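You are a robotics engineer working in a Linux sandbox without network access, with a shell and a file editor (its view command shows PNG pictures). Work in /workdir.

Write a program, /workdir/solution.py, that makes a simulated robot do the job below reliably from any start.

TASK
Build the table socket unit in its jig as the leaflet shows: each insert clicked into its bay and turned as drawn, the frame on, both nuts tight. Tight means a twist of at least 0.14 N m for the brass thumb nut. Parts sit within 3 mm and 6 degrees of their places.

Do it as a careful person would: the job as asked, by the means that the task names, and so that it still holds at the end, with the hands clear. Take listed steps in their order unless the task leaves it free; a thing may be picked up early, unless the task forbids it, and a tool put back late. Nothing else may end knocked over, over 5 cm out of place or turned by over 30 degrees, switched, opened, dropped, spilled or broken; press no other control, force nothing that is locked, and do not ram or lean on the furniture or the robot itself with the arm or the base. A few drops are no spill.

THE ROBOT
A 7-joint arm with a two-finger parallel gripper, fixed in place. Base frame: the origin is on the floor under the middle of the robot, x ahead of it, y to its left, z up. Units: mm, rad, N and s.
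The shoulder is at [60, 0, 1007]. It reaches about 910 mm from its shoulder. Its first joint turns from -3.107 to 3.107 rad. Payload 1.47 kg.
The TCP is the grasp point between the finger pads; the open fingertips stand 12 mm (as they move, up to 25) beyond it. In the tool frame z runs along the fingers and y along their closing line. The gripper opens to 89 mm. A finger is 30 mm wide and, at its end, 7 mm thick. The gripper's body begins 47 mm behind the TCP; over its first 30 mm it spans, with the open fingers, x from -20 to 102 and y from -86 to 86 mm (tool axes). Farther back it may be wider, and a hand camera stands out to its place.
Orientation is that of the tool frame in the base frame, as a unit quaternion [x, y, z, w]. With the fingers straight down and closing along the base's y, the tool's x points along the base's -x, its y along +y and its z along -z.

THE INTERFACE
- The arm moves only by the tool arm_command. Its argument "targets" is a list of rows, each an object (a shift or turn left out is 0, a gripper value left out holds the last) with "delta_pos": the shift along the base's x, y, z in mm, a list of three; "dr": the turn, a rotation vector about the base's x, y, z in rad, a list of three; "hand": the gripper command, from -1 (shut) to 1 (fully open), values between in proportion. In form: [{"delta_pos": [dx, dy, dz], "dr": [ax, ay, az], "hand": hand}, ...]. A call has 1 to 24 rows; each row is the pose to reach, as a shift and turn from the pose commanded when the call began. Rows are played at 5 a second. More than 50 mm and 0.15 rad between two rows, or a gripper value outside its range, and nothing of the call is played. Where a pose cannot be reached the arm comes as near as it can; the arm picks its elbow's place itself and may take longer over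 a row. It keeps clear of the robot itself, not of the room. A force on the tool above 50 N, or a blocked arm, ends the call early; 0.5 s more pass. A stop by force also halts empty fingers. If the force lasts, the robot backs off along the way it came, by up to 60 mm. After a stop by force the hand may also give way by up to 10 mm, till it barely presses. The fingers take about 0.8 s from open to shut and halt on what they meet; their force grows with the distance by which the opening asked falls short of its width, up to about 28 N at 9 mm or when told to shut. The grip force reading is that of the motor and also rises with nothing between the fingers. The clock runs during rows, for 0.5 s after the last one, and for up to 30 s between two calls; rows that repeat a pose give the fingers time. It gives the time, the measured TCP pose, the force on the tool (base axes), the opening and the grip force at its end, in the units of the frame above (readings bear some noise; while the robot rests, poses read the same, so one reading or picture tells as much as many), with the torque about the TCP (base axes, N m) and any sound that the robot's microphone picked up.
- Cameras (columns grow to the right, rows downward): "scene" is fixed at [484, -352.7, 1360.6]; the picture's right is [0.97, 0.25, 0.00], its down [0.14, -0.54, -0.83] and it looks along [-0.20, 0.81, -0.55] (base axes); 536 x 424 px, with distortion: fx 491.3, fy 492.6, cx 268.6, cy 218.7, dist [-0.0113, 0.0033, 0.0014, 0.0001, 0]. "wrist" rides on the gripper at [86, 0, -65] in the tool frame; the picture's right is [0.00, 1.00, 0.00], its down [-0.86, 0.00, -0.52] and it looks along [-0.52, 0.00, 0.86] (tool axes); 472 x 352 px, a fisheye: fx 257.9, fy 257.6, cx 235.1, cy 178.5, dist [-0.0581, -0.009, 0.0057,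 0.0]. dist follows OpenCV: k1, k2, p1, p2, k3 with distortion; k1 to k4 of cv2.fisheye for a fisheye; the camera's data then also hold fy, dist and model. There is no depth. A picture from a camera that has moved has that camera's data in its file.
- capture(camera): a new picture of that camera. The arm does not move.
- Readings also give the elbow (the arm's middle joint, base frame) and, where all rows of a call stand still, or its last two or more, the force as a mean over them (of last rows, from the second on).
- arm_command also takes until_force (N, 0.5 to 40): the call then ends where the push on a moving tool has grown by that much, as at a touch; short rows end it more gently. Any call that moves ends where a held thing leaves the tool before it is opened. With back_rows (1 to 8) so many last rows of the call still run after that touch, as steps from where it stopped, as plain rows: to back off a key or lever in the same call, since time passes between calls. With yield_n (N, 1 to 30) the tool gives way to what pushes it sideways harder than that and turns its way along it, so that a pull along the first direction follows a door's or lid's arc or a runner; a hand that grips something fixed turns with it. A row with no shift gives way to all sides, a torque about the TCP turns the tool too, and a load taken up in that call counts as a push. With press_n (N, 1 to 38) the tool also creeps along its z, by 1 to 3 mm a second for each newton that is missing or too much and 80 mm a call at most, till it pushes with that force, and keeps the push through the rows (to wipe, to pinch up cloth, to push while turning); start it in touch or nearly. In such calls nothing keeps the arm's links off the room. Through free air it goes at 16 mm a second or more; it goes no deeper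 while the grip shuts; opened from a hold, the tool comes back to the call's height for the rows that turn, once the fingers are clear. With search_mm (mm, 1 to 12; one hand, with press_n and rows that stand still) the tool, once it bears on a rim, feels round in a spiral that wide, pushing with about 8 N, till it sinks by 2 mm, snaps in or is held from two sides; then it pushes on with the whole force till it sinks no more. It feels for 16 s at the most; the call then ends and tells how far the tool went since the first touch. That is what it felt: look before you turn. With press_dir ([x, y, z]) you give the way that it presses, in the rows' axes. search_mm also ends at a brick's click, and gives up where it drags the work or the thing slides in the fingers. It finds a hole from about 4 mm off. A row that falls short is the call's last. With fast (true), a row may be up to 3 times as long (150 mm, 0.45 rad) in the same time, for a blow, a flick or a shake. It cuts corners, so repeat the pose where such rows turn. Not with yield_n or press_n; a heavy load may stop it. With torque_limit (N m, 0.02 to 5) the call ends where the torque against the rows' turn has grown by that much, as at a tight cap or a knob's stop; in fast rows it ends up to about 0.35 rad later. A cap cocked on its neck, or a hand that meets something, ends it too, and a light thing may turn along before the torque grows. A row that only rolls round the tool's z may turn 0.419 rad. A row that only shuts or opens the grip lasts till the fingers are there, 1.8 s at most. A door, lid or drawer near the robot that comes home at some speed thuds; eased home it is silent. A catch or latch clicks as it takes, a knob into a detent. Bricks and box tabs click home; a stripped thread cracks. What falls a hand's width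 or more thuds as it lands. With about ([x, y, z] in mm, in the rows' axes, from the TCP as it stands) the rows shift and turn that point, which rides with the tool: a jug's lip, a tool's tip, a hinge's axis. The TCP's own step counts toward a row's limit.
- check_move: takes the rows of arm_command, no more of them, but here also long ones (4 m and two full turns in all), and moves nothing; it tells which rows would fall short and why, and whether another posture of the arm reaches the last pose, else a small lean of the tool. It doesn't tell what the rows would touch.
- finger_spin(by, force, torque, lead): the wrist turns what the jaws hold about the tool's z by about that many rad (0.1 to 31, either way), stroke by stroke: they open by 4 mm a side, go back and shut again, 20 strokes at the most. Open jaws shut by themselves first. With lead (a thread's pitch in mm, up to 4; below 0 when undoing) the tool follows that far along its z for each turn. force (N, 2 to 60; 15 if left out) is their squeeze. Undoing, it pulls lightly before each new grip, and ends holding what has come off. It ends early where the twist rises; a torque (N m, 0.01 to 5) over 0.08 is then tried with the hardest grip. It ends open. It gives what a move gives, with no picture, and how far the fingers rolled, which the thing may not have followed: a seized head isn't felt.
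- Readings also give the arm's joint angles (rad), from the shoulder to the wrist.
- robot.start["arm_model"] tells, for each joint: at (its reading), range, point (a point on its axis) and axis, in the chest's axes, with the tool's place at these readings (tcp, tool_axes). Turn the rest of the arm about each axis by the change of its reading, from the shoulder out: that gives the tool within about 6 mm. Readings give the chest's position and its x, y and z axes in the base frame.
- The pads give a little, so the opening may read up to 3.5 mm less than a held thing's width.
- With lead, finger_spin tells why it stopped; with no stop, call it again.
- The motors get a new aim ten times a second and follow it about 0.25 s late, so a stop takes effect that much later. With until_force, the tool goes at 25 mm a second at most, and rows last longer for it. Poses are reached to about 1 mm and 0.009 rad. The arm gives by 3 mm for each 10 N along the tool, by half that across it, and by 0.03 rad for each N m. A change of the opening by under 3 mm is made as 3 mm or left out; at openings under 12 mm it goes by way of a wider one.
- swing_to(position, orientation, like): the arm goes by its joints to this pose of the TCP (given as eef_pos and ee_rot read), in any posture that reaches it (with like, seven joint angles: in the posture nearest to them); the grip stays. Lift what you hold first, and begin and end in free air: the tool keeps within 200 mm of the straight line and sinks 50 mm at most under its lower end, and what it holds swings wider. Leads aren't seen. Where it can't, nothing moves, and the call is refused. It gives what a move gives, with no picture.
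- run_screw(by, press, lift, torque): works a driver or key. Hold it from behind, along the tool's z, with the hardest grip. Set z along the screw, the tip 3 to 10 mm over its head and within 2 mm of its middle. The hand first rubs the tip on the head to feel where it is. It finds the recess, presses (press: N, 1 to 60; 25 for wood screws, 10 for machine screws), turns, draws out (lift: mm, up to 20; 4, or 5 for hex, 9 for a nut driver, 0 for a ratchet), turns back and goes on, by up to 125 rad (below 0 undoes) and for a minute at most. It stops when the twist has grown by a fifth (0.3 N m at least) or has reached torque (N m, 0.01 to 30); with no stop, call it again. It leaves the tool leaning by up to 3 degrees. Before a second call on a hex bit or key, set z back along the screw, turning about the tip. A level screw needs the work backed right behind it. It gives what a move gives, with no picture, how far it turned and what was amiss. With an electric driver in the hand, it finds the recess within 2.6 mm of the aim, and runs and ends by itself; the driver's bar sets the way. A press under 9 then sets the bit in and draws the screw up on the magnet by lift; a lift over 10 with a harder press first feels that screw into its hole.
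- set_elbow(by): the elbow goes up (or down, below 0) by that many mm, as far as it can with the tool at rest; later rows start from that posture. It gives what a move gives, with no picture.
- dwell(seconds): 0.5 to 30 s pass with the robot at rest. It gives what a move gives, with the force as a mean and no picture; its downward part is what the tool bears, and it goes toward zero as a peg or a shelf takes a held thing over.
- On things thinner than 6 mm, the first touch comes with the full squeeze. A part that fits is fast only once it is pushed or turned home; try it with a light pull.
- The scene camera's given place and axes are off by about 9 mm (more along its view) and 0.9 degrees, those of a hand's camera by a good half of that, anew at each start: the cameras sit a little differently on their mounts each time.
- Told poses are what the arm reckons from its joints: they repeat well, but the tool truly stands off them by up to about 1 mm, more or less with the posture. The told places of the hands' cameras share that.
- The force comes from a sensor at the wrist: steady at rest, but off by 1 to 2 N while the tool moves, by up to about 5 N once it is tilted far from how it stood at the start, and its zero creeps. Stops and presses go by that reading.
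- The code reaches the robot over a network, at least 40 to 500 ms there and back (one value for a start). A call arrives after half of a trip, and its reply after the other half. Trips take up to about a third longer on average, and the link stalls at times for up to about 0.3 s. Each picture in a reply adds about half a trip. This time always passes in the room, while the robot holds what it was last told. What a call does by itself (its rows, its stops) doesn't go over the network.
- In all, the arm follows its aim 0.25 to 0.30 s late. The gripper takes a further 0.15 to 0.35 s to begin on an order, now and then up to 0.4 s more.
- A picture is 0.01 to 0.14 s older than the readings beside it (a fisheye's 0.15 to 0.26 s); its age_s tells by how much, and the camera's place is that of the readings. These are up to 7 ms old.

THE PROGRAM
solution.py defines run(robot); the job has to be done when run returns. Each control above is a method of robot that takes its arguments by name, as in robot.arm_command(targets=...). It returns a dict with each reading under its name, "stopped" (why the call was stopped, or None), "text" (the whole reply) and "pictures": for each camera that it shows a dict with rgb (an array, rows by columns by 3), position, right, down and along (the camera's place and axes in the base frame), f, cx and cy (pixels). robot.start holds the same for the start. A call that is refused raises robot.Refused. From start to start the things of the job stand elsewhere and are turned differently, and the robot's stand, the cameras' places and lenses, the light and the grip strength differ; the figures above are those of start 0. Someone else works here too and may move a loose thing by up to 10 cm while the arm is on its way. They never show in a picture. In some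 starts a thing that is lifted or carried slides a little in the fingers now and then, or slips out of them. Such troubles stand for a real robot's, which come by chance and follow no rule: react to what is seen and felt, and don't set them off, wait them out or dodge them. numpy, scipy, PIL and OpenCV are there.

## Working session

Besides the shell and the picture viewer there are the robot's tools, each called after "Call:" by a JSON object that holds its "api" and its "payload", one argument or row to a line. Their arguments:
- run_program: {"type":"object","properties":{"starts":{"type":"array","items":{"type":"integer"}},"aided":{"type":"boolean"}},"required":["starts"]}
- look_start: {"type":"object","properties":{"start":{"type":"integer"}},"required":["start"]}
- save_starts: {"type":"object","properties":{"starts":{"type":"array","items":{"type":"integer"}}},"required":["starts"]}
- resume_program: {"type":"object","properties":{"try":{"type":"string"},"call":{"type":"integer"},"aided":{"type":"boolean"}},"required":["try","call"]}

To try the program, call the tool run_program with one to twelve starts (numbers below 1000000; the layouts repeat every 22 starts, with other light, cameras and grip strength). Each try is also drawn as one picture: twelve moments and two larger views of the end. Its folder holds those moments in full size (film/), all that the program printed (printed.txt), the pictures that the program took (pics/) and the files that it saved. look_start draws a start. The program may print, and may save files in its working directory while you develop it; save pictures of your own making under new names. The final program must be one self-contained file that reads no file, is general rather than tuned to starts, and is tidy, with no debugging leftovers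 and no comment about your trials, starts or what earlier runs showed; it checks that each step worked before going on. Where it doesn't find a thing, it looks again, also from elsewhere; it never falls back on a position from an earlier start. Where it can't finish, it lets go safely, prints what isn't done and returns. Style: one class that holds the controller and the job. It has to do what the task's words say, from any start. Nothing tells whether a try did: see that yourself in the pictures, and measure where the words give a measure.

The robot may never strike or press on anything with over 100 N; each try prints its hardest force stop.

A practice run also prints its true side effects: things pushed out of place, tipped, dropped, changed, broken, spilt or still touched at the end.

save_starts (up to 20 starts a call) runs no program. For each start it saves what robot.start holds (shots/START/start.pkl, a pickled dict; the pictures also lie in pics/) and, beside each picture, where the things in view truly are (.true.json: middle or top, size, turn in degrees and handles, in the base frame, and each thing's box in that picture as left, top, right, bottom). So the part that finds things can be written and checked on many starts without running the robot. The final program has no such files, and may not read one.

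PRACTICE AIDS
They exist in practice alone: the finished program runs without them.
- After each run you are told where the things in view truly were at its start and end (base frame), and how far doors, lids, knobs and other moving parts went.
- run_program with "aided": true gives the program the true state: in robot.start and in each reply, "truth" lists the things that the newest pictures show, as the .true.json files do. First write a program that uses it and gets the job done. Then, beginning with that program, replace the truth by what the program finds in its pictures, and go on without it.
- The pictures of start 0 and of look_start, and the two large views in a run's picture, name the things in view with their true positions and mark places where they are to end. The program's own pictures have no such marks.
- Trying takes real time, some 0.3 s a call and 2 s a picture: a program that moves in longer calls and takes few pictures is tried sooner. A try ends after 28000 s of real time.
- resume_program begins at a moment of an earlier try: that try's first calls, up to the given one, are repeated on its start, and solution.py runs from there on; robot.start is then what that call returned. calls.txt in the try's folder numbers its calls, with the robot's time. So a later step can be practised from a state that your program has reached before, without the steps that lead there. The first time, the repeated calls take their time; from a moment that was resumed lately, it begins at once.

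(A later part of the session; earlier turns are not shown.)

```bash
cd /workdir; cat > lib.py <<'E'
import numpy as np, pickle, cv2
from scipy.spatial.transform import Rotation as Rot
CAM_P=np.array([86.,0,-65]); 
def unit(v): v=np.asarray(v,float); return v/np.linalg.norm(v)
def rz(a): return Rot.from_rotvec([0,0,a]).as_matrix()
DOWN=np.diag([-1.,1,-1])
CAM_R=np.array([[0,1,0],[-0.8557,0,-0.5175],[-0.5175,0,0.8557]]).T  # columns right, down, along in tool
class Arm:
    def __init__(s,robot):
        s.r=robot; s.last=robot.start; s.sync(); s.n=0; s.log=[]
    def sync(s):
        s.p=np.array(s.last['eef_pos'],float); s.R=Rot.from_quat(s.last['ee_rot']).as_matrix()
    def meas(s): return np.array(s.last['eef_pos'],float), Rot.from_quat(s.last['ee_rot']).as_matrix()
    def show(s,tag=''):
        l=s.last
        print(tag,'t',l['clock'],'p',l['eef_pos'],'cmd',s.p.round(1),'F',l['force'],'M',l['moment'],'w',l['grip_width'],l['finger_force'],'stop',l['stopped'],'q',l['joint angles'])
    def move(s,p=None,R=None,hand=None,step=45,rstep=0.14,hold=0,**kw):
        p=s.p if p is None else np.asarray(p,float); R=s.R if R is None else R
        while True:
            d=p-s.p; w=Rot.from_matrix(R@s.R.T).as_rotvec()
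            n=max(1,int(np.ceil(max(np.linalg.norm(d)/step,np.linalg.norm(w)/rstep))))
            m=min(n,24-hold)
            rows=[dict(delta_pos=(d*k/n).tolist(),dr=(w*k/n).tolist()) for k in range(1,m+1)]
            if m==n: rows+=[dict(rows[-1]) for _ in range(hold)]
            if hand is not None:
                for r in rows: r['hand']=hand
            s.last=s.r.arm_command(targets=rows,**kw)
            if s.last['stopped']:
                s.sync(); return s.last
            s.p=s.p+d*m/n; s.R=Rot.from_rotvec(w*m/n).as_matrix()@s.R
            if m==n: return s.last
    def swing(s,p,R,like=None):
        kw={} if like is None else dict(like=list(like))
        s.last=s.r.swing_to(position=list(map(float,p)),orientation=Rot.from_matrix(R).as_quat().tolist(),**kw); s.sync()
    def shot(s,name,cam='wrist'):
        r=s.r.capture(camera=cam); pic=r['pictures'][cam]
        pickle.dump(dict(pic=pic,eef=r.get('eef_pos'),rot=r.get('ee_rot'),truth=r.get('truth'),w=r.get('grip_width')),open(f'{name}.pkl','wb'))
        return r
    def look_pose(s,target,along,dist,up=(0,0,1)):
        a=unit(along); right=unit(np.cross(a,up)); down=np.cross(a,right)
        Rc=np.array([right,down,a]).T; R=Rot.from_matrix(Rc@CAM_R.T).as_matrix()
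        c=np.asarray(target)-a*dist
        return c-R@CAM_P,R
E
cat > solution.py <<'E'
import sys; sys.path.insert(0,'/workdir')
from lib import *
def run(robot):
    A=Arm(robot)
    print(robot.start.keys()); print(robot.start.get('truth'))
    L=np.array([738,398,873.]); a=np.radians(-43); ex=np.array([np.cos(a),np.sin(a),0]); ey=np.array([-np.sin(a),np.cos(a),0]); ez=np.array([0,0,1.])
    t=np.radians(62); upv=ey*np.cos(t)+ez*np.sin(t); nrm=-ey*np.sin(t)+ez*np.cos(t)
    C=L-ey*25
    p,R=A.look_pose(C,-nrm,300)
    r=A.move(p,R,hold=2); print(r.keys()); print(r['text']); A.show()
    r=A.shot('leaf_all'); print(r.keys()); print(r['text'])
    for j,v in enumerate((60,-50)):
        for i,u in enumerate((-155,-52,52,155)[::1 if j==0 else -1]):
            al=-nrm if j==0 else unit(-nrm-0.35*ez)
            p,R=A.look_pose(C+ex*u+upv*(v-(0 if j==0 else 15)),al,150)
            A.move(p,R,hold=2); A.show(); A.shot(f'leaf_{j}_{i}')
E
```

```text
(no output)
```

Call:
{"api": "run_program", "payload": {
  "starts": [1],
  "aided": true
}}

```text
start 1: the program ran to its end; ended at 30 s after 18 calls; force stops 0; side effects: none; picture: runs/004_start1/film.png
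truly, at the start (base frame, mm): face frame middle [347.0, 188.0, 746.0], turned 130.0 degrees; white mains insert middle [386.0, 283.0, 756.0], turned -121.0 degrees; black charging insert middle [581.0, 126.0, 751.0], turned 44.0 degrees; blue network insert middle [343.0, 638.0, 751.0], turned 74.0 degrees; yellow video insert middle [392.0, 551.0, 751.0], turned -33.0 degrees; green audio insert middle [536.0, 389.0, 751.0], turned -140.0 degrees; red mains insert middle [620.0, 306.0, 756.0], turned -110.0 degrees; brass thumb nut middle [510.0, 24.0, 747.0], turned 3.0 degrees; brass thumb nut middle [705.0, 236.0, 747.0], turned 135.0 degrees; socket housing middle [470.0, 315.0, 773.0], turned -45.0 degrees; leaflet middle [738.0, 398.0, 873.0], turned -43.0 degrees; nut board middle [665.0, 163.0, 747.0], turned -45.0 degrees
truly, at the end (base frame, mm): face frame middle [347.0, 188.0, 746.0], turned 130.0 degrees; white mains insert middle [386.0, 283.0, 756.0], turned -121.0 degrees; black charging insert middle [581.0, 126.0, 751.0], turned 44.0 degrees; blue network insert middle [343.0, 638.0, 751.0], turned 74.0 degrees; yellow video insert middle [392.0, 551.0, 751.0], turned -33.0 degrees; green audio insert middle [536.0, 389.0, 751.0], turned -140.0 degrees; red mains insert middle [620.0, 306.0, 756.0], turned -110.0 degrees; brass thumb nut middle [510.0, 24.0, 747.0], turned 3.0 degrees; brass thumb nut middle [705.0, 236.0, 747.0], turned 135.0 degrees; socket housing middle [470.0, 315.0, 773.0], turned -45.0 degrees; leaflet middle [738.0, 398.0, 873.0], turned -43.0 degrees
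: 0, 'foot_top_z': [740.0, 1005.0]}, {'name': 'nut board', 'centre': [665.0, 163.0, 747.0], 'size': [110.0, 50.0, 15.0], 'yaw': -45.0, 'tilt': 0, 'foot_top_z': [740.0, 755.0]}]
dict_keys(['stopped', 'text', 'clock', 'eef_pos', 'ee_rot', 'force', 'mean force', 'moment', 'grip_width', 'finger_force', 'joint angles', 'elbow', "joints allow a turn about the tool's z of", 'chest position', 'chest axes', 'truth', 'pictures'])
clock: 5.0
eef_pos: [587.6, 237.0, 931.6]
ee_rot: [0.629, 0.275, 0.666, -0.292]
force: [-0.2, -1.1, -0.6]
mean force: [-0.17, -1.18, -0.53]
moment: [0.06, -0.04, 0.09]
grip_width: 88.9
finger_force: 0.0
joint angles: [0.293, 0.304, -0.103, 2.416, 2.489, 1.306, -2.862]
elbow: [193.0, 35.0, 1271.2]
joints allow a turn about the tool's z of: [6.283, -0.175]
chest position: [-0.1, 0.1, 1007.0]
chest axes: [[1.0, 0.0, 0.0], [0.0, 1.0, 0.0], [0.0, 0.0, 1.0]]
 t 5.0 p [587.6, 237.0, 931.6] cmd [587.8 236.9 931.6] F [-0.2, -1.1, -0.6] M [0.06, -0.04, 0.09] w 88.9 0.0 stop None q [0.293, 0.304, -0.103, 2.416, 2.489, 1.306, -2.862]
dict_keys(['stopped', 'text', 'taken', 'truth', 'pictures'])
taken
 t 8.3 p [583.8, 460.5, 914.4] cmd [584.  460.1 914.1] F [0.0, -1.1, -0.7] M [0.07, -0.06, 0.1] w 88.9 0.0 stop None q [0.674, 0.565, 0.007, 2.021, 2.981, 1.079, -3.061]
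 t 11.2 p [659.3, 389.7, 914.5] cmd [659.3 389.9 914.1] F [-0.2, -1.3, -0.3] M [0.03, -0.01, 0.11] w 88.9 0.0 stop None q [0.552, 0.623, -0.077, 1.927, 2.77, 1.084, -2.894]
 t 14.0 p [735.0, 318.6, 913.5] cmd [735.4 318.9 914.1] F [-0.1, -1.0, -0.5] M [0.05, -0.03, 0.08] w 88.9 0.0 stop None q [0.435, 0.735, -0.152, 1.749, 2.587, 1.096, -2.721]
 t 16.8 p [810.1, 248.5, 914.4] cmd [810.7 248.7 914.1] F [-0.2, -1.0, -0.8] M [0.07, -0.07, 0.07] w 88.9 0.1 stop None q [0.319, 0.899, -0.213, 1.477, 2.442, 1.1, -2.531]
 t 19.7 p [769.4, 204.5, 820.5] cmd [770.  205.1 820.3] F [-0.2, -0.7, -0.7] M [0.1, -0.07, 0.04] w 88.9 0.1 stop None q [0.328, 0.883, -0.264, 1.632, 2.309, 1.014, -2.52]
 t 22.7 p [694.2, 275.6, 820.5] cmd [694.7 275.3 820.3] F [-0.3, -1.1, -0.6] M [0.1, -0.06, 0.07] w 88.9 0.0 stop None q [0.443, 0.73, -0.192, 1.887, 2.487, 0.984, -2.71]
 t 25.7 p [618.5, 345.9, 820.1] cmd [618.6 346.2 820.3] F [-0.2, -1.2, -0.4] M [0.08, -0.05, 0.08] w 88.9 0.0 stop None q [0.569, 0.625, -0.12, 2.059, 2.709, 0.963, -2.885]
 t 28.6 p [543.4, 416.2, 820.0] cmd [543.3 416.5 820.3] F [-0.5, -1.1, -0.5] M [0.08, -0.06, 0.04] w 88.9 0.1 stop None q [0.709, 0.571, -0.042, 2.152, 2.964, 0.955, -3.046]
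```

```bash
cd /workdir; ls -R runs/004_start1 | head -80; cat runs/004_start1/calls.txt | cut -c1-200; cat > und.py <<'E'
import numpy as np, cv2, pickle
def project(pic,P):
    d=np.asarray(P,float)-pic['position']
    x=d@pic['right']; y=d@pic['down']; z=d@pic['along']
    k=pic['dist']
    if pic['model']=='fisheye':
        r=np.hypot(x,y)+1e-9; th=np.arctan2(r,z); t2=th*th
        s=th*(1+t2*(k[0]+t2*(k[1]+t2*(k[2]+t2*k[3]))))/r
        return np.stack([pic['f']*x*s+pic['cx'],pic['fy']*y*s+pic['cy']],-1)
    x=x/z;y=y/z;r2=x*x+y*y; s=1+r2*(k[0]+r2*(k[1]+r2*k[4]))
    return np.stack([pic['f']*(x*s+2*k[2]*x*y+k[3]*(r2+2*x*x))+pic['cx'],pic['fy']*(y*s+k[2]*(r2+2*y*y)+2*k[3]*x*y)+pic['cy']],-1)
def plane(pic,C,eu,ev,w,h,res):
    u=(np.arange(int(w/res))-w/res/2+.5)*res; v=(np.arange(int(h/res))-h/res/2+.5)*res
    P=np.asarray(C,float)+u[None,:,None]*np.asarray(eu)+v[:,None,None]*np.asarray(ev)
    m=project(pic,P).astype(np.float32)
    return cv2.remap(pic['rgb'],m[...,0],m[...,1],cv2.INTER_CUBIC)
def persp(pic,f=600,w=900,h=700):
    return plane(pic,pic['position']+pic['along']*f,pic['right'],pic['down'],w,h,1.)
def save(name,rgb,gain=1.): cv2.imwrite(name,np.clip(rgb[...,::-1]*float(gain),0,255).astype(np.uint8))
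E
python3 -c "
from und import *
import glob
d=glob.glob('runs/004_start1/**/leaf_all.pkl',recursive=True)[0][:-12]
p=pickle.load(open(d+'leaf_all.pkl','rb'))['pic']
save('tmp/a.png',persp(p,800,1300,950),1.3)
"
```

```text
runs/004_start1:
calls.txt
film
film.png
leaf_0_0.pkl
leaf_0_1.pkl
leaf_0_2.pkl
leaf_0_3.pkl
leaf_1_0.pkl
leaf_1_1.pkl
leaf_1_2.pkl
leaf_1_3.pkl
leaf_all.pkl
pics
printed.txt
solution.py

runs/004_start1/film:
00_0s.png
01_5s.png
02_5s.png
03_11s.png
04_11s.png
05_17s.png
06_17s.png
07_23s.png
08_23s.png
09_29s.png
10_29s.png
11_30s.png

runs/004_start1/pics:
000_scene.json
000_scene.png
000_wrist.json
000_wrist.png
003_wrist.json
003_wrist.png
005_wrist.json
005_wrist.png
008_wrist.json
008_wrist.png
010_wrist.json
010_wrist.png
013_wrist.json
013_wrist.png
015_wrist.json
015_wrist.png
018_wrist.json
018_wrist.png
020_wrist.json
020_wrist.png
023_wrist.json
023_wrist.png
1 5.0 s arm_command
2 5.6 s capture
3 8.3 s arm_command
4 8.8 s capture
5 11.2 s arm_command
6 11.7 s capture
7 14.0 s arm_command
8 14.5 s capture
9 16.8 s arm_command
10 17.3 s capture
11 19.7 s arm_command
12 20.3 s capture
13 22.7 s arm_command
14 23.2 s capture
15 25.7 s arm_command
16 26.3 s capture
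17 28.6 s arm_command
18 29.3 s capture
```

View /workdir/tmp/a.png

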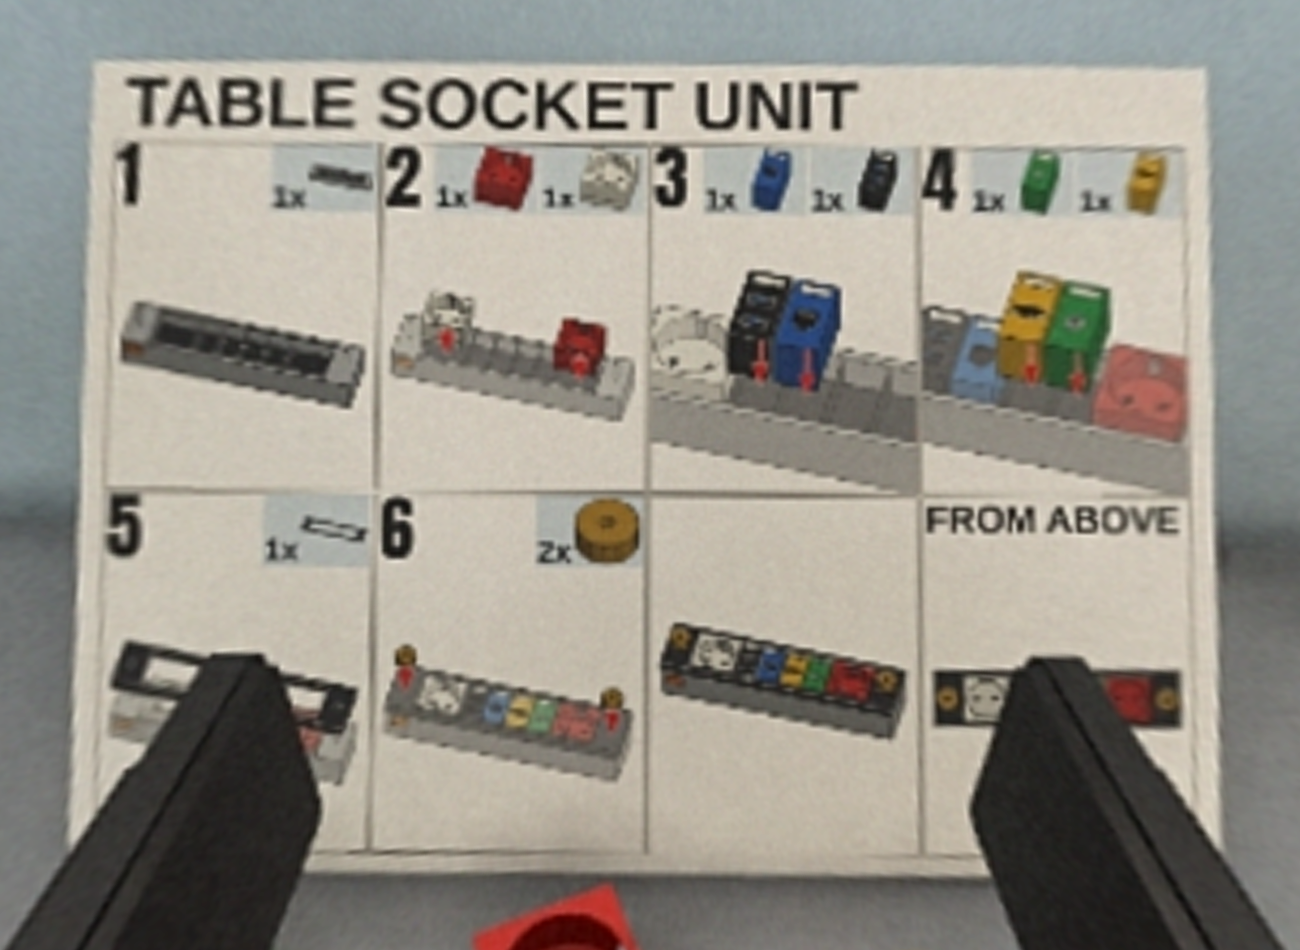

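```bash
cd /workdir; python3 -c "
from und import *
d='runs/004_start1/'
def g(n): return persp(pickle.load(open(d+n+'.pkl','rb'))['pic'],900,800,640)
save('tmp/a.png',np.vstack([np.hstack([g('leaf_0_0'),g('leaf_0_1')]),np.hstack([g('leaf_0_2'),g('leaf_0_3')])]),1.2)
save('tmp/b.png',np.vstack([np.hstack([g('leaf_1_3'),g('leaf_1_2')]),np.hstack([g('leaf_1_1'),g('leaf_1_0')])]),1.2)
"
```

```text
(no output)
```

View /workdir/tmp/a.png

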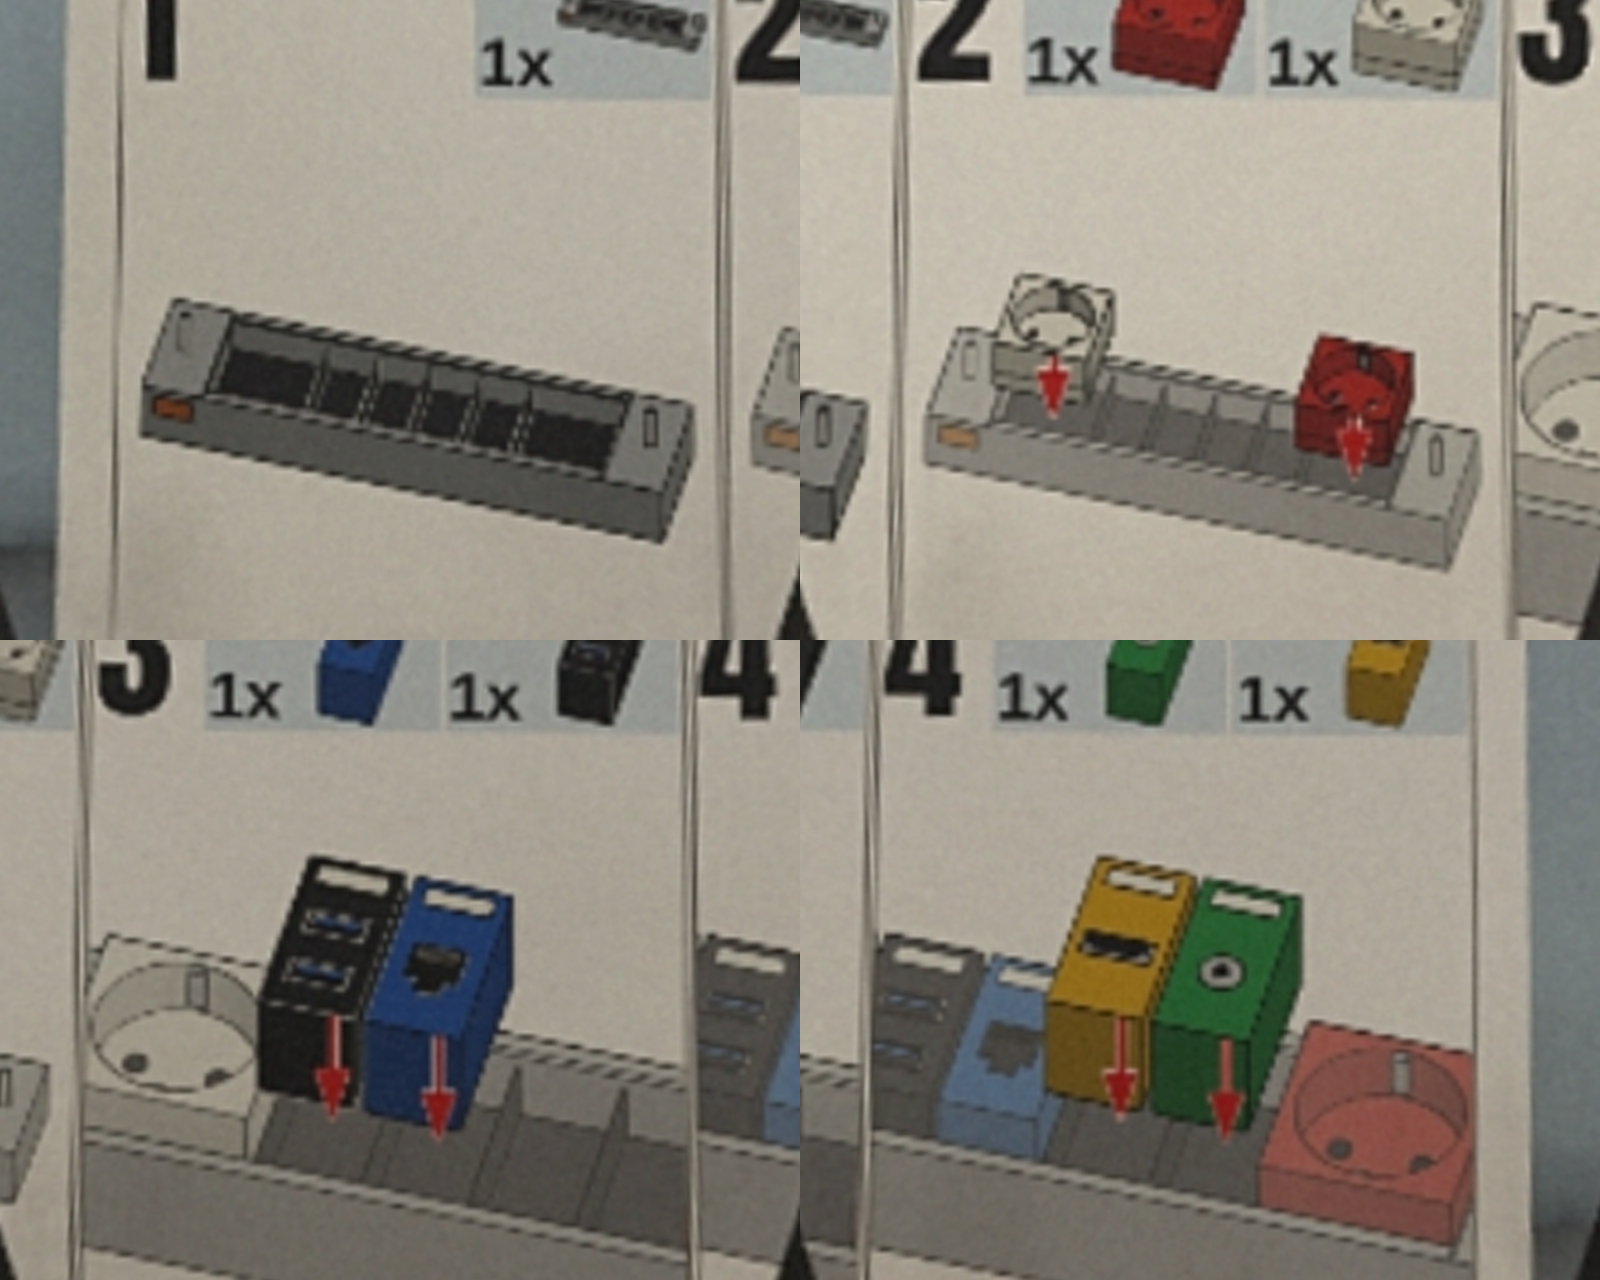

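View /workdir/tmp/b.png

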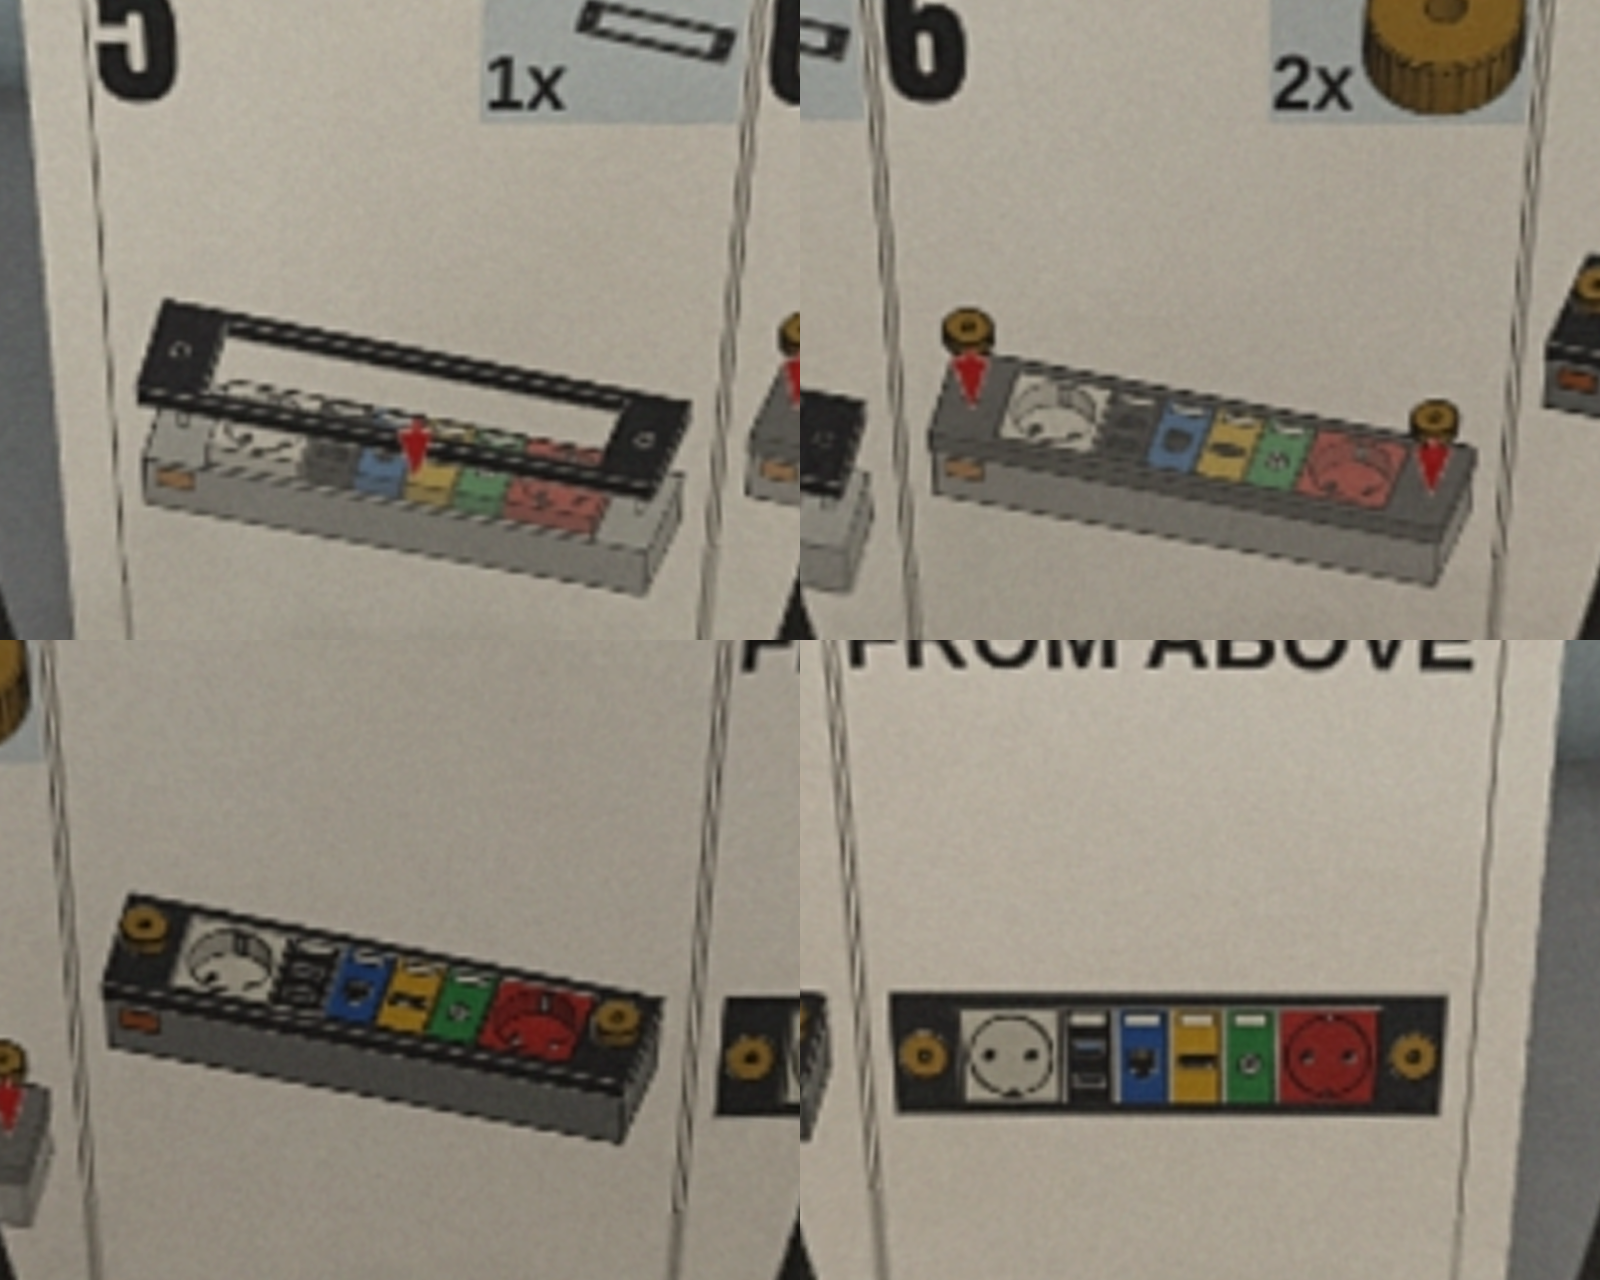

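```bash
cd /workdir; cat > solution.py <<'E'
import sys; sys.path.insert(0,'/workdir')
from lib import *
def run(robot):
    A=Arm(robot)
    H=np.array([470,315,780.]); a=np.radians(-45); ex=np.array([np.cos(a),np.sin(a),0]); ey=np.array([-np.sin(a),np.cos(a),0]); ez=np.array([0,0,1.])
    def look(name,T,az,el,dist):
        az=np.radians(az); el=np.radians(el)
        h=np.array([np.cos(az),np.sin(az),0])
        al=h*np.cos(el)-ez*np.sin(el)
        p,R=A.look_pose(T,al,dist,up=h*np.sin(el)+ez*np.cos(el))
        A.move(p,R,hold=2); A.show(name); A.shot(name)
    look('h_all',H,45,90,260)
    look('h_l',H-ex*80,45,90,150)
    look('h_c',H,45,90,150)
    look('h_r',H+ex*80,45,90,150)
    look('h_r2',H+ex*80,45,55,160)
    look('h_l2',H-ex*80,45,55,160)
    look('h_l3',H-ex*80,-20,55,170)
    look('h_l4',H-ex*80,-45,55,170)
    A.move(A.p+[0,0,60])
    look('white',[386,283,765],0,59,150)
    look('white2',[386,283,765],0,85,140)
    A.move(A.p+[0,0,60])
    look('frame',[347,188,750],40,80,220)
    look('frame2',[347+70,188-80,750],40,59,150)
    look('nut',[510,24,750],0,59,140)
    look('black',[581,126,750],-46,59,140)
    A.move(A.p+[0,0,60])
    look('board',[665,163,750],20,59,160)
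    A.move(A.p+[0,0,60])
    look('red',[620,306,765],0,70,150)
    A.move(A.p+[0,0,60])
    look('yellow',[392,551,750],0,59,140)
    look('yellow2',[392,551,750],90,59,140)
    look('blue',[343,638,750],74,59,140)
E
```

```text
(no output)
```

Call:
{"api": "run_program", "payload": {
  "starts": [1]
}}

```text
start 1: the program ran to its end; ended at 74 s after 43 calls; force stops 0; side effects: none; picture: runs/005_start1/film.png
truly, at the start (base frame, mm): face frame middle [347.0, 188.0, 746.0], turned 130.0 degrees; white mains insert middle [386.0, 283.0, 756.0], turned -121.0 degrees; black charging insert middle [581.0, 126.0, 751.0], turned 44.0 degrees; blue network insert middle [343.0, 638.0, 751.0], turned 74.0 degrees; yellow video insert middle [392.0, 551.0, 751.0], turned -33.0 degrees; green audio insert middle [536.0, 389.0, 751.0], turned -140.0 degrees; red mains insert middle [620.0, 306.0, 756.0], turned -110.0 degrees; brass thumb nut middle [510.0, 24.0, 747.0], turned 3.0 degrees; brass thumb nut middle [705.0, 236.0, 747.0], turned 135.0 degrees; socket housing middle [470.0, 315.0, 773.0], turned -45.0 degrees; leaflet middle [738.0, 398.0, 873.0], turned -43.0 degrees; nut board middle [665.0, 163.0, 747.0], turned -45.0 degrees
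truly, at the end (base frame, mm): face frame middle [347.0, 188.0, 746.0], turned 130.0 degrees; white mains insert middle [386.0, 283.0, 756.0], turned -121.0 degrees; black charging insert middle [581.0, 126.0, 751.0], turned 44.0 degrees; blue network insert middle [343.0, 638.0, 751.0], turned 74.0 degrees; yellow video insert middle [392.0, 551.0, 751.0], turned -33.0 degrees; red mains insert middle [620.0, 306.0, 756.0], turned -110.0 degrees; brass thumb nut middle [510.0, 24.0, 747.0], turned 3.0 degrees; brass thumb nut middle [705.0, 236.0, 747.0], turned 135.0 degrees; tumbler middle [134.0, 856.0, 826.0], turned 135.0 degrees; socket housing middle [470.0, 315.0, 773.0], turned -45.0 degrees; tumbler middle [14.0, 905.0, 826.0], turned 135.0 degrees
6, 0.05] w 88.9 0.1 stop None q [0.009, 1.056, 0.792, 2.742, 0.03, -1.55, -0.728]
h_l3 t 23.9 p [344.8, 395.8, 814.5] cmd [345.  396.5 814.3] F [-0.5, -0.8, -0.3] M [0.03, -0.07, 0.12] w 88.9 0.0 stop None q [1.065, 1.133, 0.525, 1.587, 1.609, -1.653, -0.443]
h_l4 t 27.1 p [356.5, 416.0, 814.6] cmd [361.9 423.1 814.3] F [-0.1, -0.5, -0.2] M [0.03, -0.02, 0.05] w 88.9 0.0 stop None q [1.414, 1.56, -0.344, 0.489, 2.473, -1.672, -1.025]
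white t 31.8 p [332.2, 321.9, 816.2] cmd [326.1 283.  787.2] F [0.0, -0.5, -0.5] M [0.02, -0.08, 0.05] w 88.9 0.1 stop None q [1.908, 0.831, -0.408, 2.178, 1.967, -0.883, -0.3]
white2 t 34.9 p [349.0, 322.2, 830.4] cmd [342.7 283.  801.2] F [-0.2, -0.1, -0.3] M [0.01, -0.05, 0.01] w 88.9 0.1 stop None q [1.492, 0.51, -0.215, 2.065, 2.255, -0.766, -1.007]
frame t 40.5 p [318.3, 218.9, 890.5] cmd [318.3 218.9 890.5] F [0.0, 0.6, -0.5] M [0.0, -0.07, -0.03] w 88.9 0.0 stop stopped in row 7: the arm was blocked (arm near the robot's body); the commanded pose is now the measured one q [0.262, -0.424, 1.035, 2.812, 2.065, -0.284, -1.208]
frame2 t 43.9 p [337.0, 166.4, 848.6] cmd [371.1  69.5 772.2] F [-0.4, -0.5, -0.7] M [0.08, -0.09, 0.02] w 88.9 0.0 stop None q [0.009, -0.592, 0.881, 2.962, 2.848, 0.22, -2.346]
nut t 46.1 p [359.1, 154.5, 846.3] cmd [455.2  24.  763.6] F [-0.4, -0.6, -0.5] M [0.09, -0.08, 0.05] w 88.9 0.0 stop None q [-0.265, -0.593, 1.117, 2.873, 3.009, 0.173, -2.337]
black t 48.3 p [359.0, 154.5, 846.5] cmd [542.9 165.4 763.6] F [-0.2, -0.6, -0.4] M [0.08, -0.05, 0.06] w 88.9 0.0 stop None q [-0.264, -0.595, 1.117, 2.873, 3.009, 0.173, -2.339]
board t 53.9 p [419.7, 129.8, 863.0] cmd [603.8 140.7 780.7] F [0.0, -0.3, -0.5] M [0.09, 0.0, 0.01] w 88.9 0.0 stop None q [0.106, -0.086, -0.145, 2.62, 1.166, 0.937, -2.395]
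red t 58.5 p [381.1, 295.0, 880.3] cmd [565.4 306.  798.2] F [0.1, -0.3, -0.6] M [0.09, -0.01, 0.02] w 88.9 0.1 stop None q [0.412, -0.171, 0.274, 2.644, 1.672, 0.426, -1.866]
yellow t 65.8 p [191.4, 499.4, 861.4] cmd [337.2 551.  763.6] F [0.0, -0.5, -0.6] M [0.11, -0.03, 0.01] w 88.9 0.0 stop None q [2.384, 0.41, -1.031, 2.639, -0.066, -0.515, 0.501]
yellow2 t 70.5 p [246.3, 444.1, 861.6] cmd [392.  496.2 763.6] F [0.0, -0.1, 0.3] M [0.0, -0.03, -0.02] w 88.9 0.1 stop None q [1.105, 0.937, -0.52, 1.456, -1.99, -1.52, 0.646]
blue t 73.3 p [181.7, 532.7, 861.9] cmd [327.9 585.3 763.6] F [0.2, -0.2, -0.1] M [0.04, 0.04, 0.01] w 88.9 0.1 stop None q [1.225, 0.819, -0.405, 1.588, -1.833, -1.206, 0.883]
```

```bash
cd /workdir; cat runs/005_start1/printed.txt | cut -c1-260 | head -8; python3 -c "
from und import *
d='runs/005_start1/'
def g(n): return persp(pickle.load(open(d+n+'.pkl','rb'))['pic'],620,800,600)
save('tmp/a.png',np.vstack([np.hstack([g('h_l'),g('h_r')]),np.hstack([g('h_l2'),g('h_r2')])]),1.5)
"
```

```text
h_all t 4.8 p [441.9, 286.9, 940.0] cmd [441.7 286.7 939.9] F [-0.1, -0.3, -0.3] M [0.06, -0.03, 0.0] w 88.9 0.0 stop None q [0.457, -0.206, 0.206, 2.564, 0.41, 0.257, -0.485]
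h_l t 8.1 p [384.4, 343.3, 829.7] cmd [385.2 343.3 829.9] F [0.2, -0.4, -0.5] M [0.09, 0.0, 0.03] w 88.9 0.0 stop None q [0.859, 0.112, 0.054, 2.648, 0.414, -0.175, -0.302]
h_c t 10.8 p [441.3, 286.5, 830.3] cmd [441.7 286.7 829.9] F [-0.4, -0.4, -0.2] M [0.07, -0.05, 0.0] w 88.9 0.0 stop None q [-0.143, 0.159, 0.74, 2.644, -0.061, -0.152, -0.161]
h_r t 13.5 p [498.4, 229.6, 830.1] cmd [498.3 230.2 829.9] F [0.1, -0.2, -0.3] M [0.02, 0.0, 0.0] w 88.9 0.0 stop None q [-0.552, 0.284, 0.929, 2.56, -0.218, -0.084, -0.264]
h_r2 t 16.8 p [479.0, 210.9, 806.5] cmd [479.1 211.  806.1] F [-0.3, -1.0, -0.3] M [0.08, -0.04, 0.06] w 88.9 0.0 stop None q [-0.461, 0.855, 0.586, 2.691, -0.518, -1.127, -0.585]
h_l2 t 19.9 p [365.6, 324.0, 805.9] cmd [366.  324.1 806.1] F [0.0, -0.6, -0.7] M [0.11, -0.06, 0.05] w 88.9 0.1 stop None q [0.009, 1.056, 0.792, 2.742, 0.03, -1.55, -0.728]
h_l3 t 23.9 p [344.8, 395.8, 814.5] cmd [345.  396.5 814.3] F [-0.5, -0.8, -0.3] M [0.03, -0.07, 0.12] w 88.9 0.0 stop None q [1.065, 1.133, 0.525, 1.587, 1.609, -1.653, -0.443]
h_l4 t 27.1 p [356.5, 416.0, 814.6] cmd [361.9 423.1 814.3] F [-0.1, -0.5, -0.2] M [0.03, -0.02, 0.05] w 88.9 0.0 stop None q [1.414, 1.56, -0.344, 0.489, 2.473, -1.672, -1.025]
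```

View /workdir/tmp/a.png

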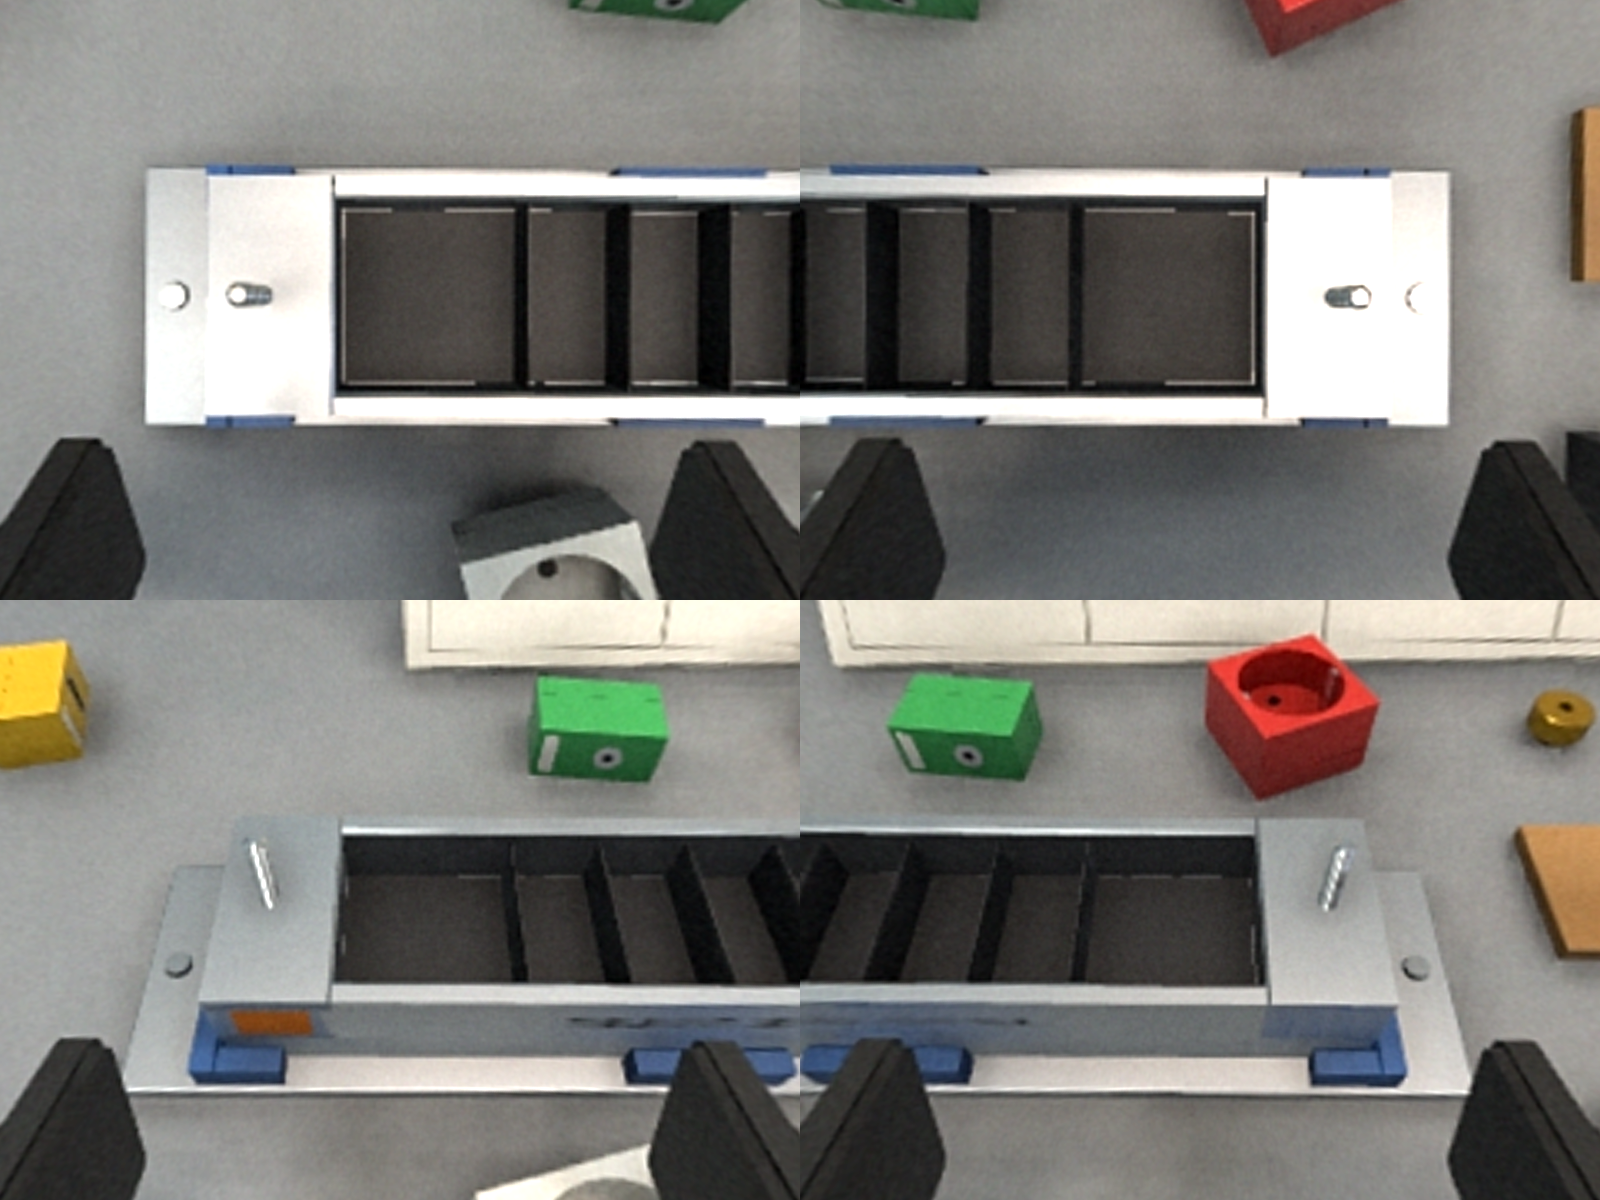

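```bash
cd /workdir; cat > kin.py <<'E'
import numpy as np, pickle
from scipy.spatial.transform import Rotation as Rot
def rotm(a,t):
    K=np.array([[0,-a[2],a[1]],[a[2],0,-a[0]],[-a[1],a[0],0]]); return np.eye(3)+np.sin(t)*K+(1-np.cos(t))*K@K
class Kin:
    def __init__(s,start):
        m=start['arm_model']; s.at=np.array(m['at']); s.rng=np.array(m['range'])
        C=np.array(start['chest axes']).T; o=np.array(start['chest position'])
        s.pt=np.array(m['point'])@C.T+o; s.ax=np.array(m['axis'])@C.T; s.ax/=np.linalg.norm(s.ax,axis=1)[:,None]
        s.tcp=C@np.array(m['tcp'])+o; s.Rt=C@np.array(m['tool_axes']).T
    def fk(s,q):
        R=np.eye(3); t=np.zeros(3); P=[];Ax=[]
        for i in range(7):
            p=R@s.pt[i]+t; a=R@s.ax[i]; P.append(p); Ax.append(a)
            Ri=rotm(a,q[i]-s.at[i]); R=Ri@R; t=Ri@(t-p)+p
        return R@s.tcp+t,R@s.Rt,np.array(P),np.array(Ax)
E
python3 -c "
from kin import *
import re
np.set_printoptions(precision=2,suppress=True)
K=Kin(pickle.load(open('shots/1/start.pkl','rb')))
p,R,P,A=K.fk(np.zeros(7)); print(p,R,P,A,sep='\n')
for l in open('runs/005_start1/printed.txt'):
    q=eval(l.split(' q ')[1]); pm=eval(re.search(r' p (\[.*?\])',l).group(1))
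    p,R,P,A=K.fk(q); print(l.split()[0],p-pm,'z',R[:,2],'elbow',P[3],'wrist',P[5])
"
```

```text
[ -41.14    0.1  1889.38]
[[-1. -0. -0.]
 [ 0. -1.  0.]
 [-0.  0.  1.]]
[[  59.9     0.1  1007.  ]
 [  59.9     0.1  1007.  ]
 [  59.86    0.13 1299.96]
 [ 112.41    0.11 1300.03]
 [  34.87    0.14 1642.53]
 [  34.87    0.14 1642.53]
 [ -41.1     0.13 1739.58]]
[[ 0.  0.  1.]
 [ 0.  1.  0.]
 [-0.  0.  1.]
 [ 0.  1.  0.]
 [-0.  0.  1.]
 [ 0.  1. -0.]
 [-0.  0.  1.]]
h_all [-0.43 -0.48 -0.94] z [ 0.37  0.37 -0.86] elbow [  46.51    5.51 1304.35] wrist [ 285.32  180.36 1115.37]
h_l [-0.25  0.41  0.29] z [ 0.37  0.37 -0.85] elbow [ 113.17   66.21 1292.34] wrist [ 233.84  225.15 1003.39]
h_c [-0.4   0.22 -0.4 ] z [ 0.36  0.37 -0.86] elbow [ 148.77   23.12 1290.2 ] wrist [ 296.81  159.57 1002.49]
h_r [-0.17  0.42 -0.01] z [ 0.37  0.37 -0.86] elbow [ 177.58  -22.92 1279.49] wrist [ 349.47  109.15 1003.22]
h_r2 [ 0.57 -0.42  0.28] z [ 0.65  0.65 -0.4 ] elbow [ 296.57  -85.   1166.28] wrist [272.11  62.36 848.48]
h_l2 [ 0.12 -0.16 -0.25] z [ 0.65  0.65 -0.4 ] elbow [ 332.76   39.96 1119.18] wrist [153.88 184.04 853.56]
h_l3 [-0.29  0.67  0.06] z [ 0.86 -0.31 -0.4 ] elbow [ 174.78  261.88 1090.08] wrist [116.76 512.67 851.22]
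h_l4 [-0.55  0.43 -0.11] z [ 0.72 -0.57 -0.4 ] elbow [123.25 287.28 960.74] wrist [207.1  617.93 877.38]
white [-0.18  0.4   0.18] z [ 0.89 -0.14 -0.44] elbow [  -2.78  241.9  1168.95] wrist [ 84.65 382.88 859.45]
white2 [ 0.6  -0.34  0.14] z [ 0.61 -0.14 -0.78] elbow [  85.86  186.45 1237.7 ] wrist [176.9  422.47 994.15]
frame [-0.    0.51  0.43] z [ 0.64  0.21 -0.74] elbow [ -44.66   18.87 1285.11] wrist [ 115.92  225.9  1051.3 ]
frame2 [-0.16 -0.18 -0.13] z [ 0.67  0.34 -0.66] elbow [ -76.25   39.44 1268.81] wrist [ 175.69  147.73 1049.47]
nut [-0.14  0.27 -0.32] z [ 0.72  0.21 -0.66] elbow [ -67.35   83.61 1262.86] wrist [ 196.76  166.17 1046.65]
black [ 0.12  0.49 -0.03] z [ 0.72  0.21 -0.66] elbow [ -67.93   83.61 1262.57] wrist [ 196.51  166.32 1046.83]
board [ 0.32 -0.14  0.11] z [ 0.11  0.75 -0.66] elbow [  87.14   -4.62 1303.41] wrist [ 346.04  -11.64 1066.27]
red [0.04 0.69 0.65] z [ 0.22  0.67 -0.71] elbow [  54.15   13.12 1304.36] wrist [ 271.55  176.51 1082.2 ]
yellow [-0.56 -0.11 -0.32] z [ 0.33  0.67 -0.67] elbow [ -11.95  130.09 1265.  ] wrist [121.67 278.7  976.26]
yellow2 [-0.17  0.37 -0.63] z [-0.67  0.33 -0.67] elbow [ 201.39  223.44 1143.83] wrist [467.07 385.32 980.97]
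blue [-0.07  0.91 -0.05] z [-0.55  0.5  -0.67] elbow [ 163.1   225.46 1171.88] wrist [381.42 431.78 990.  ]
```

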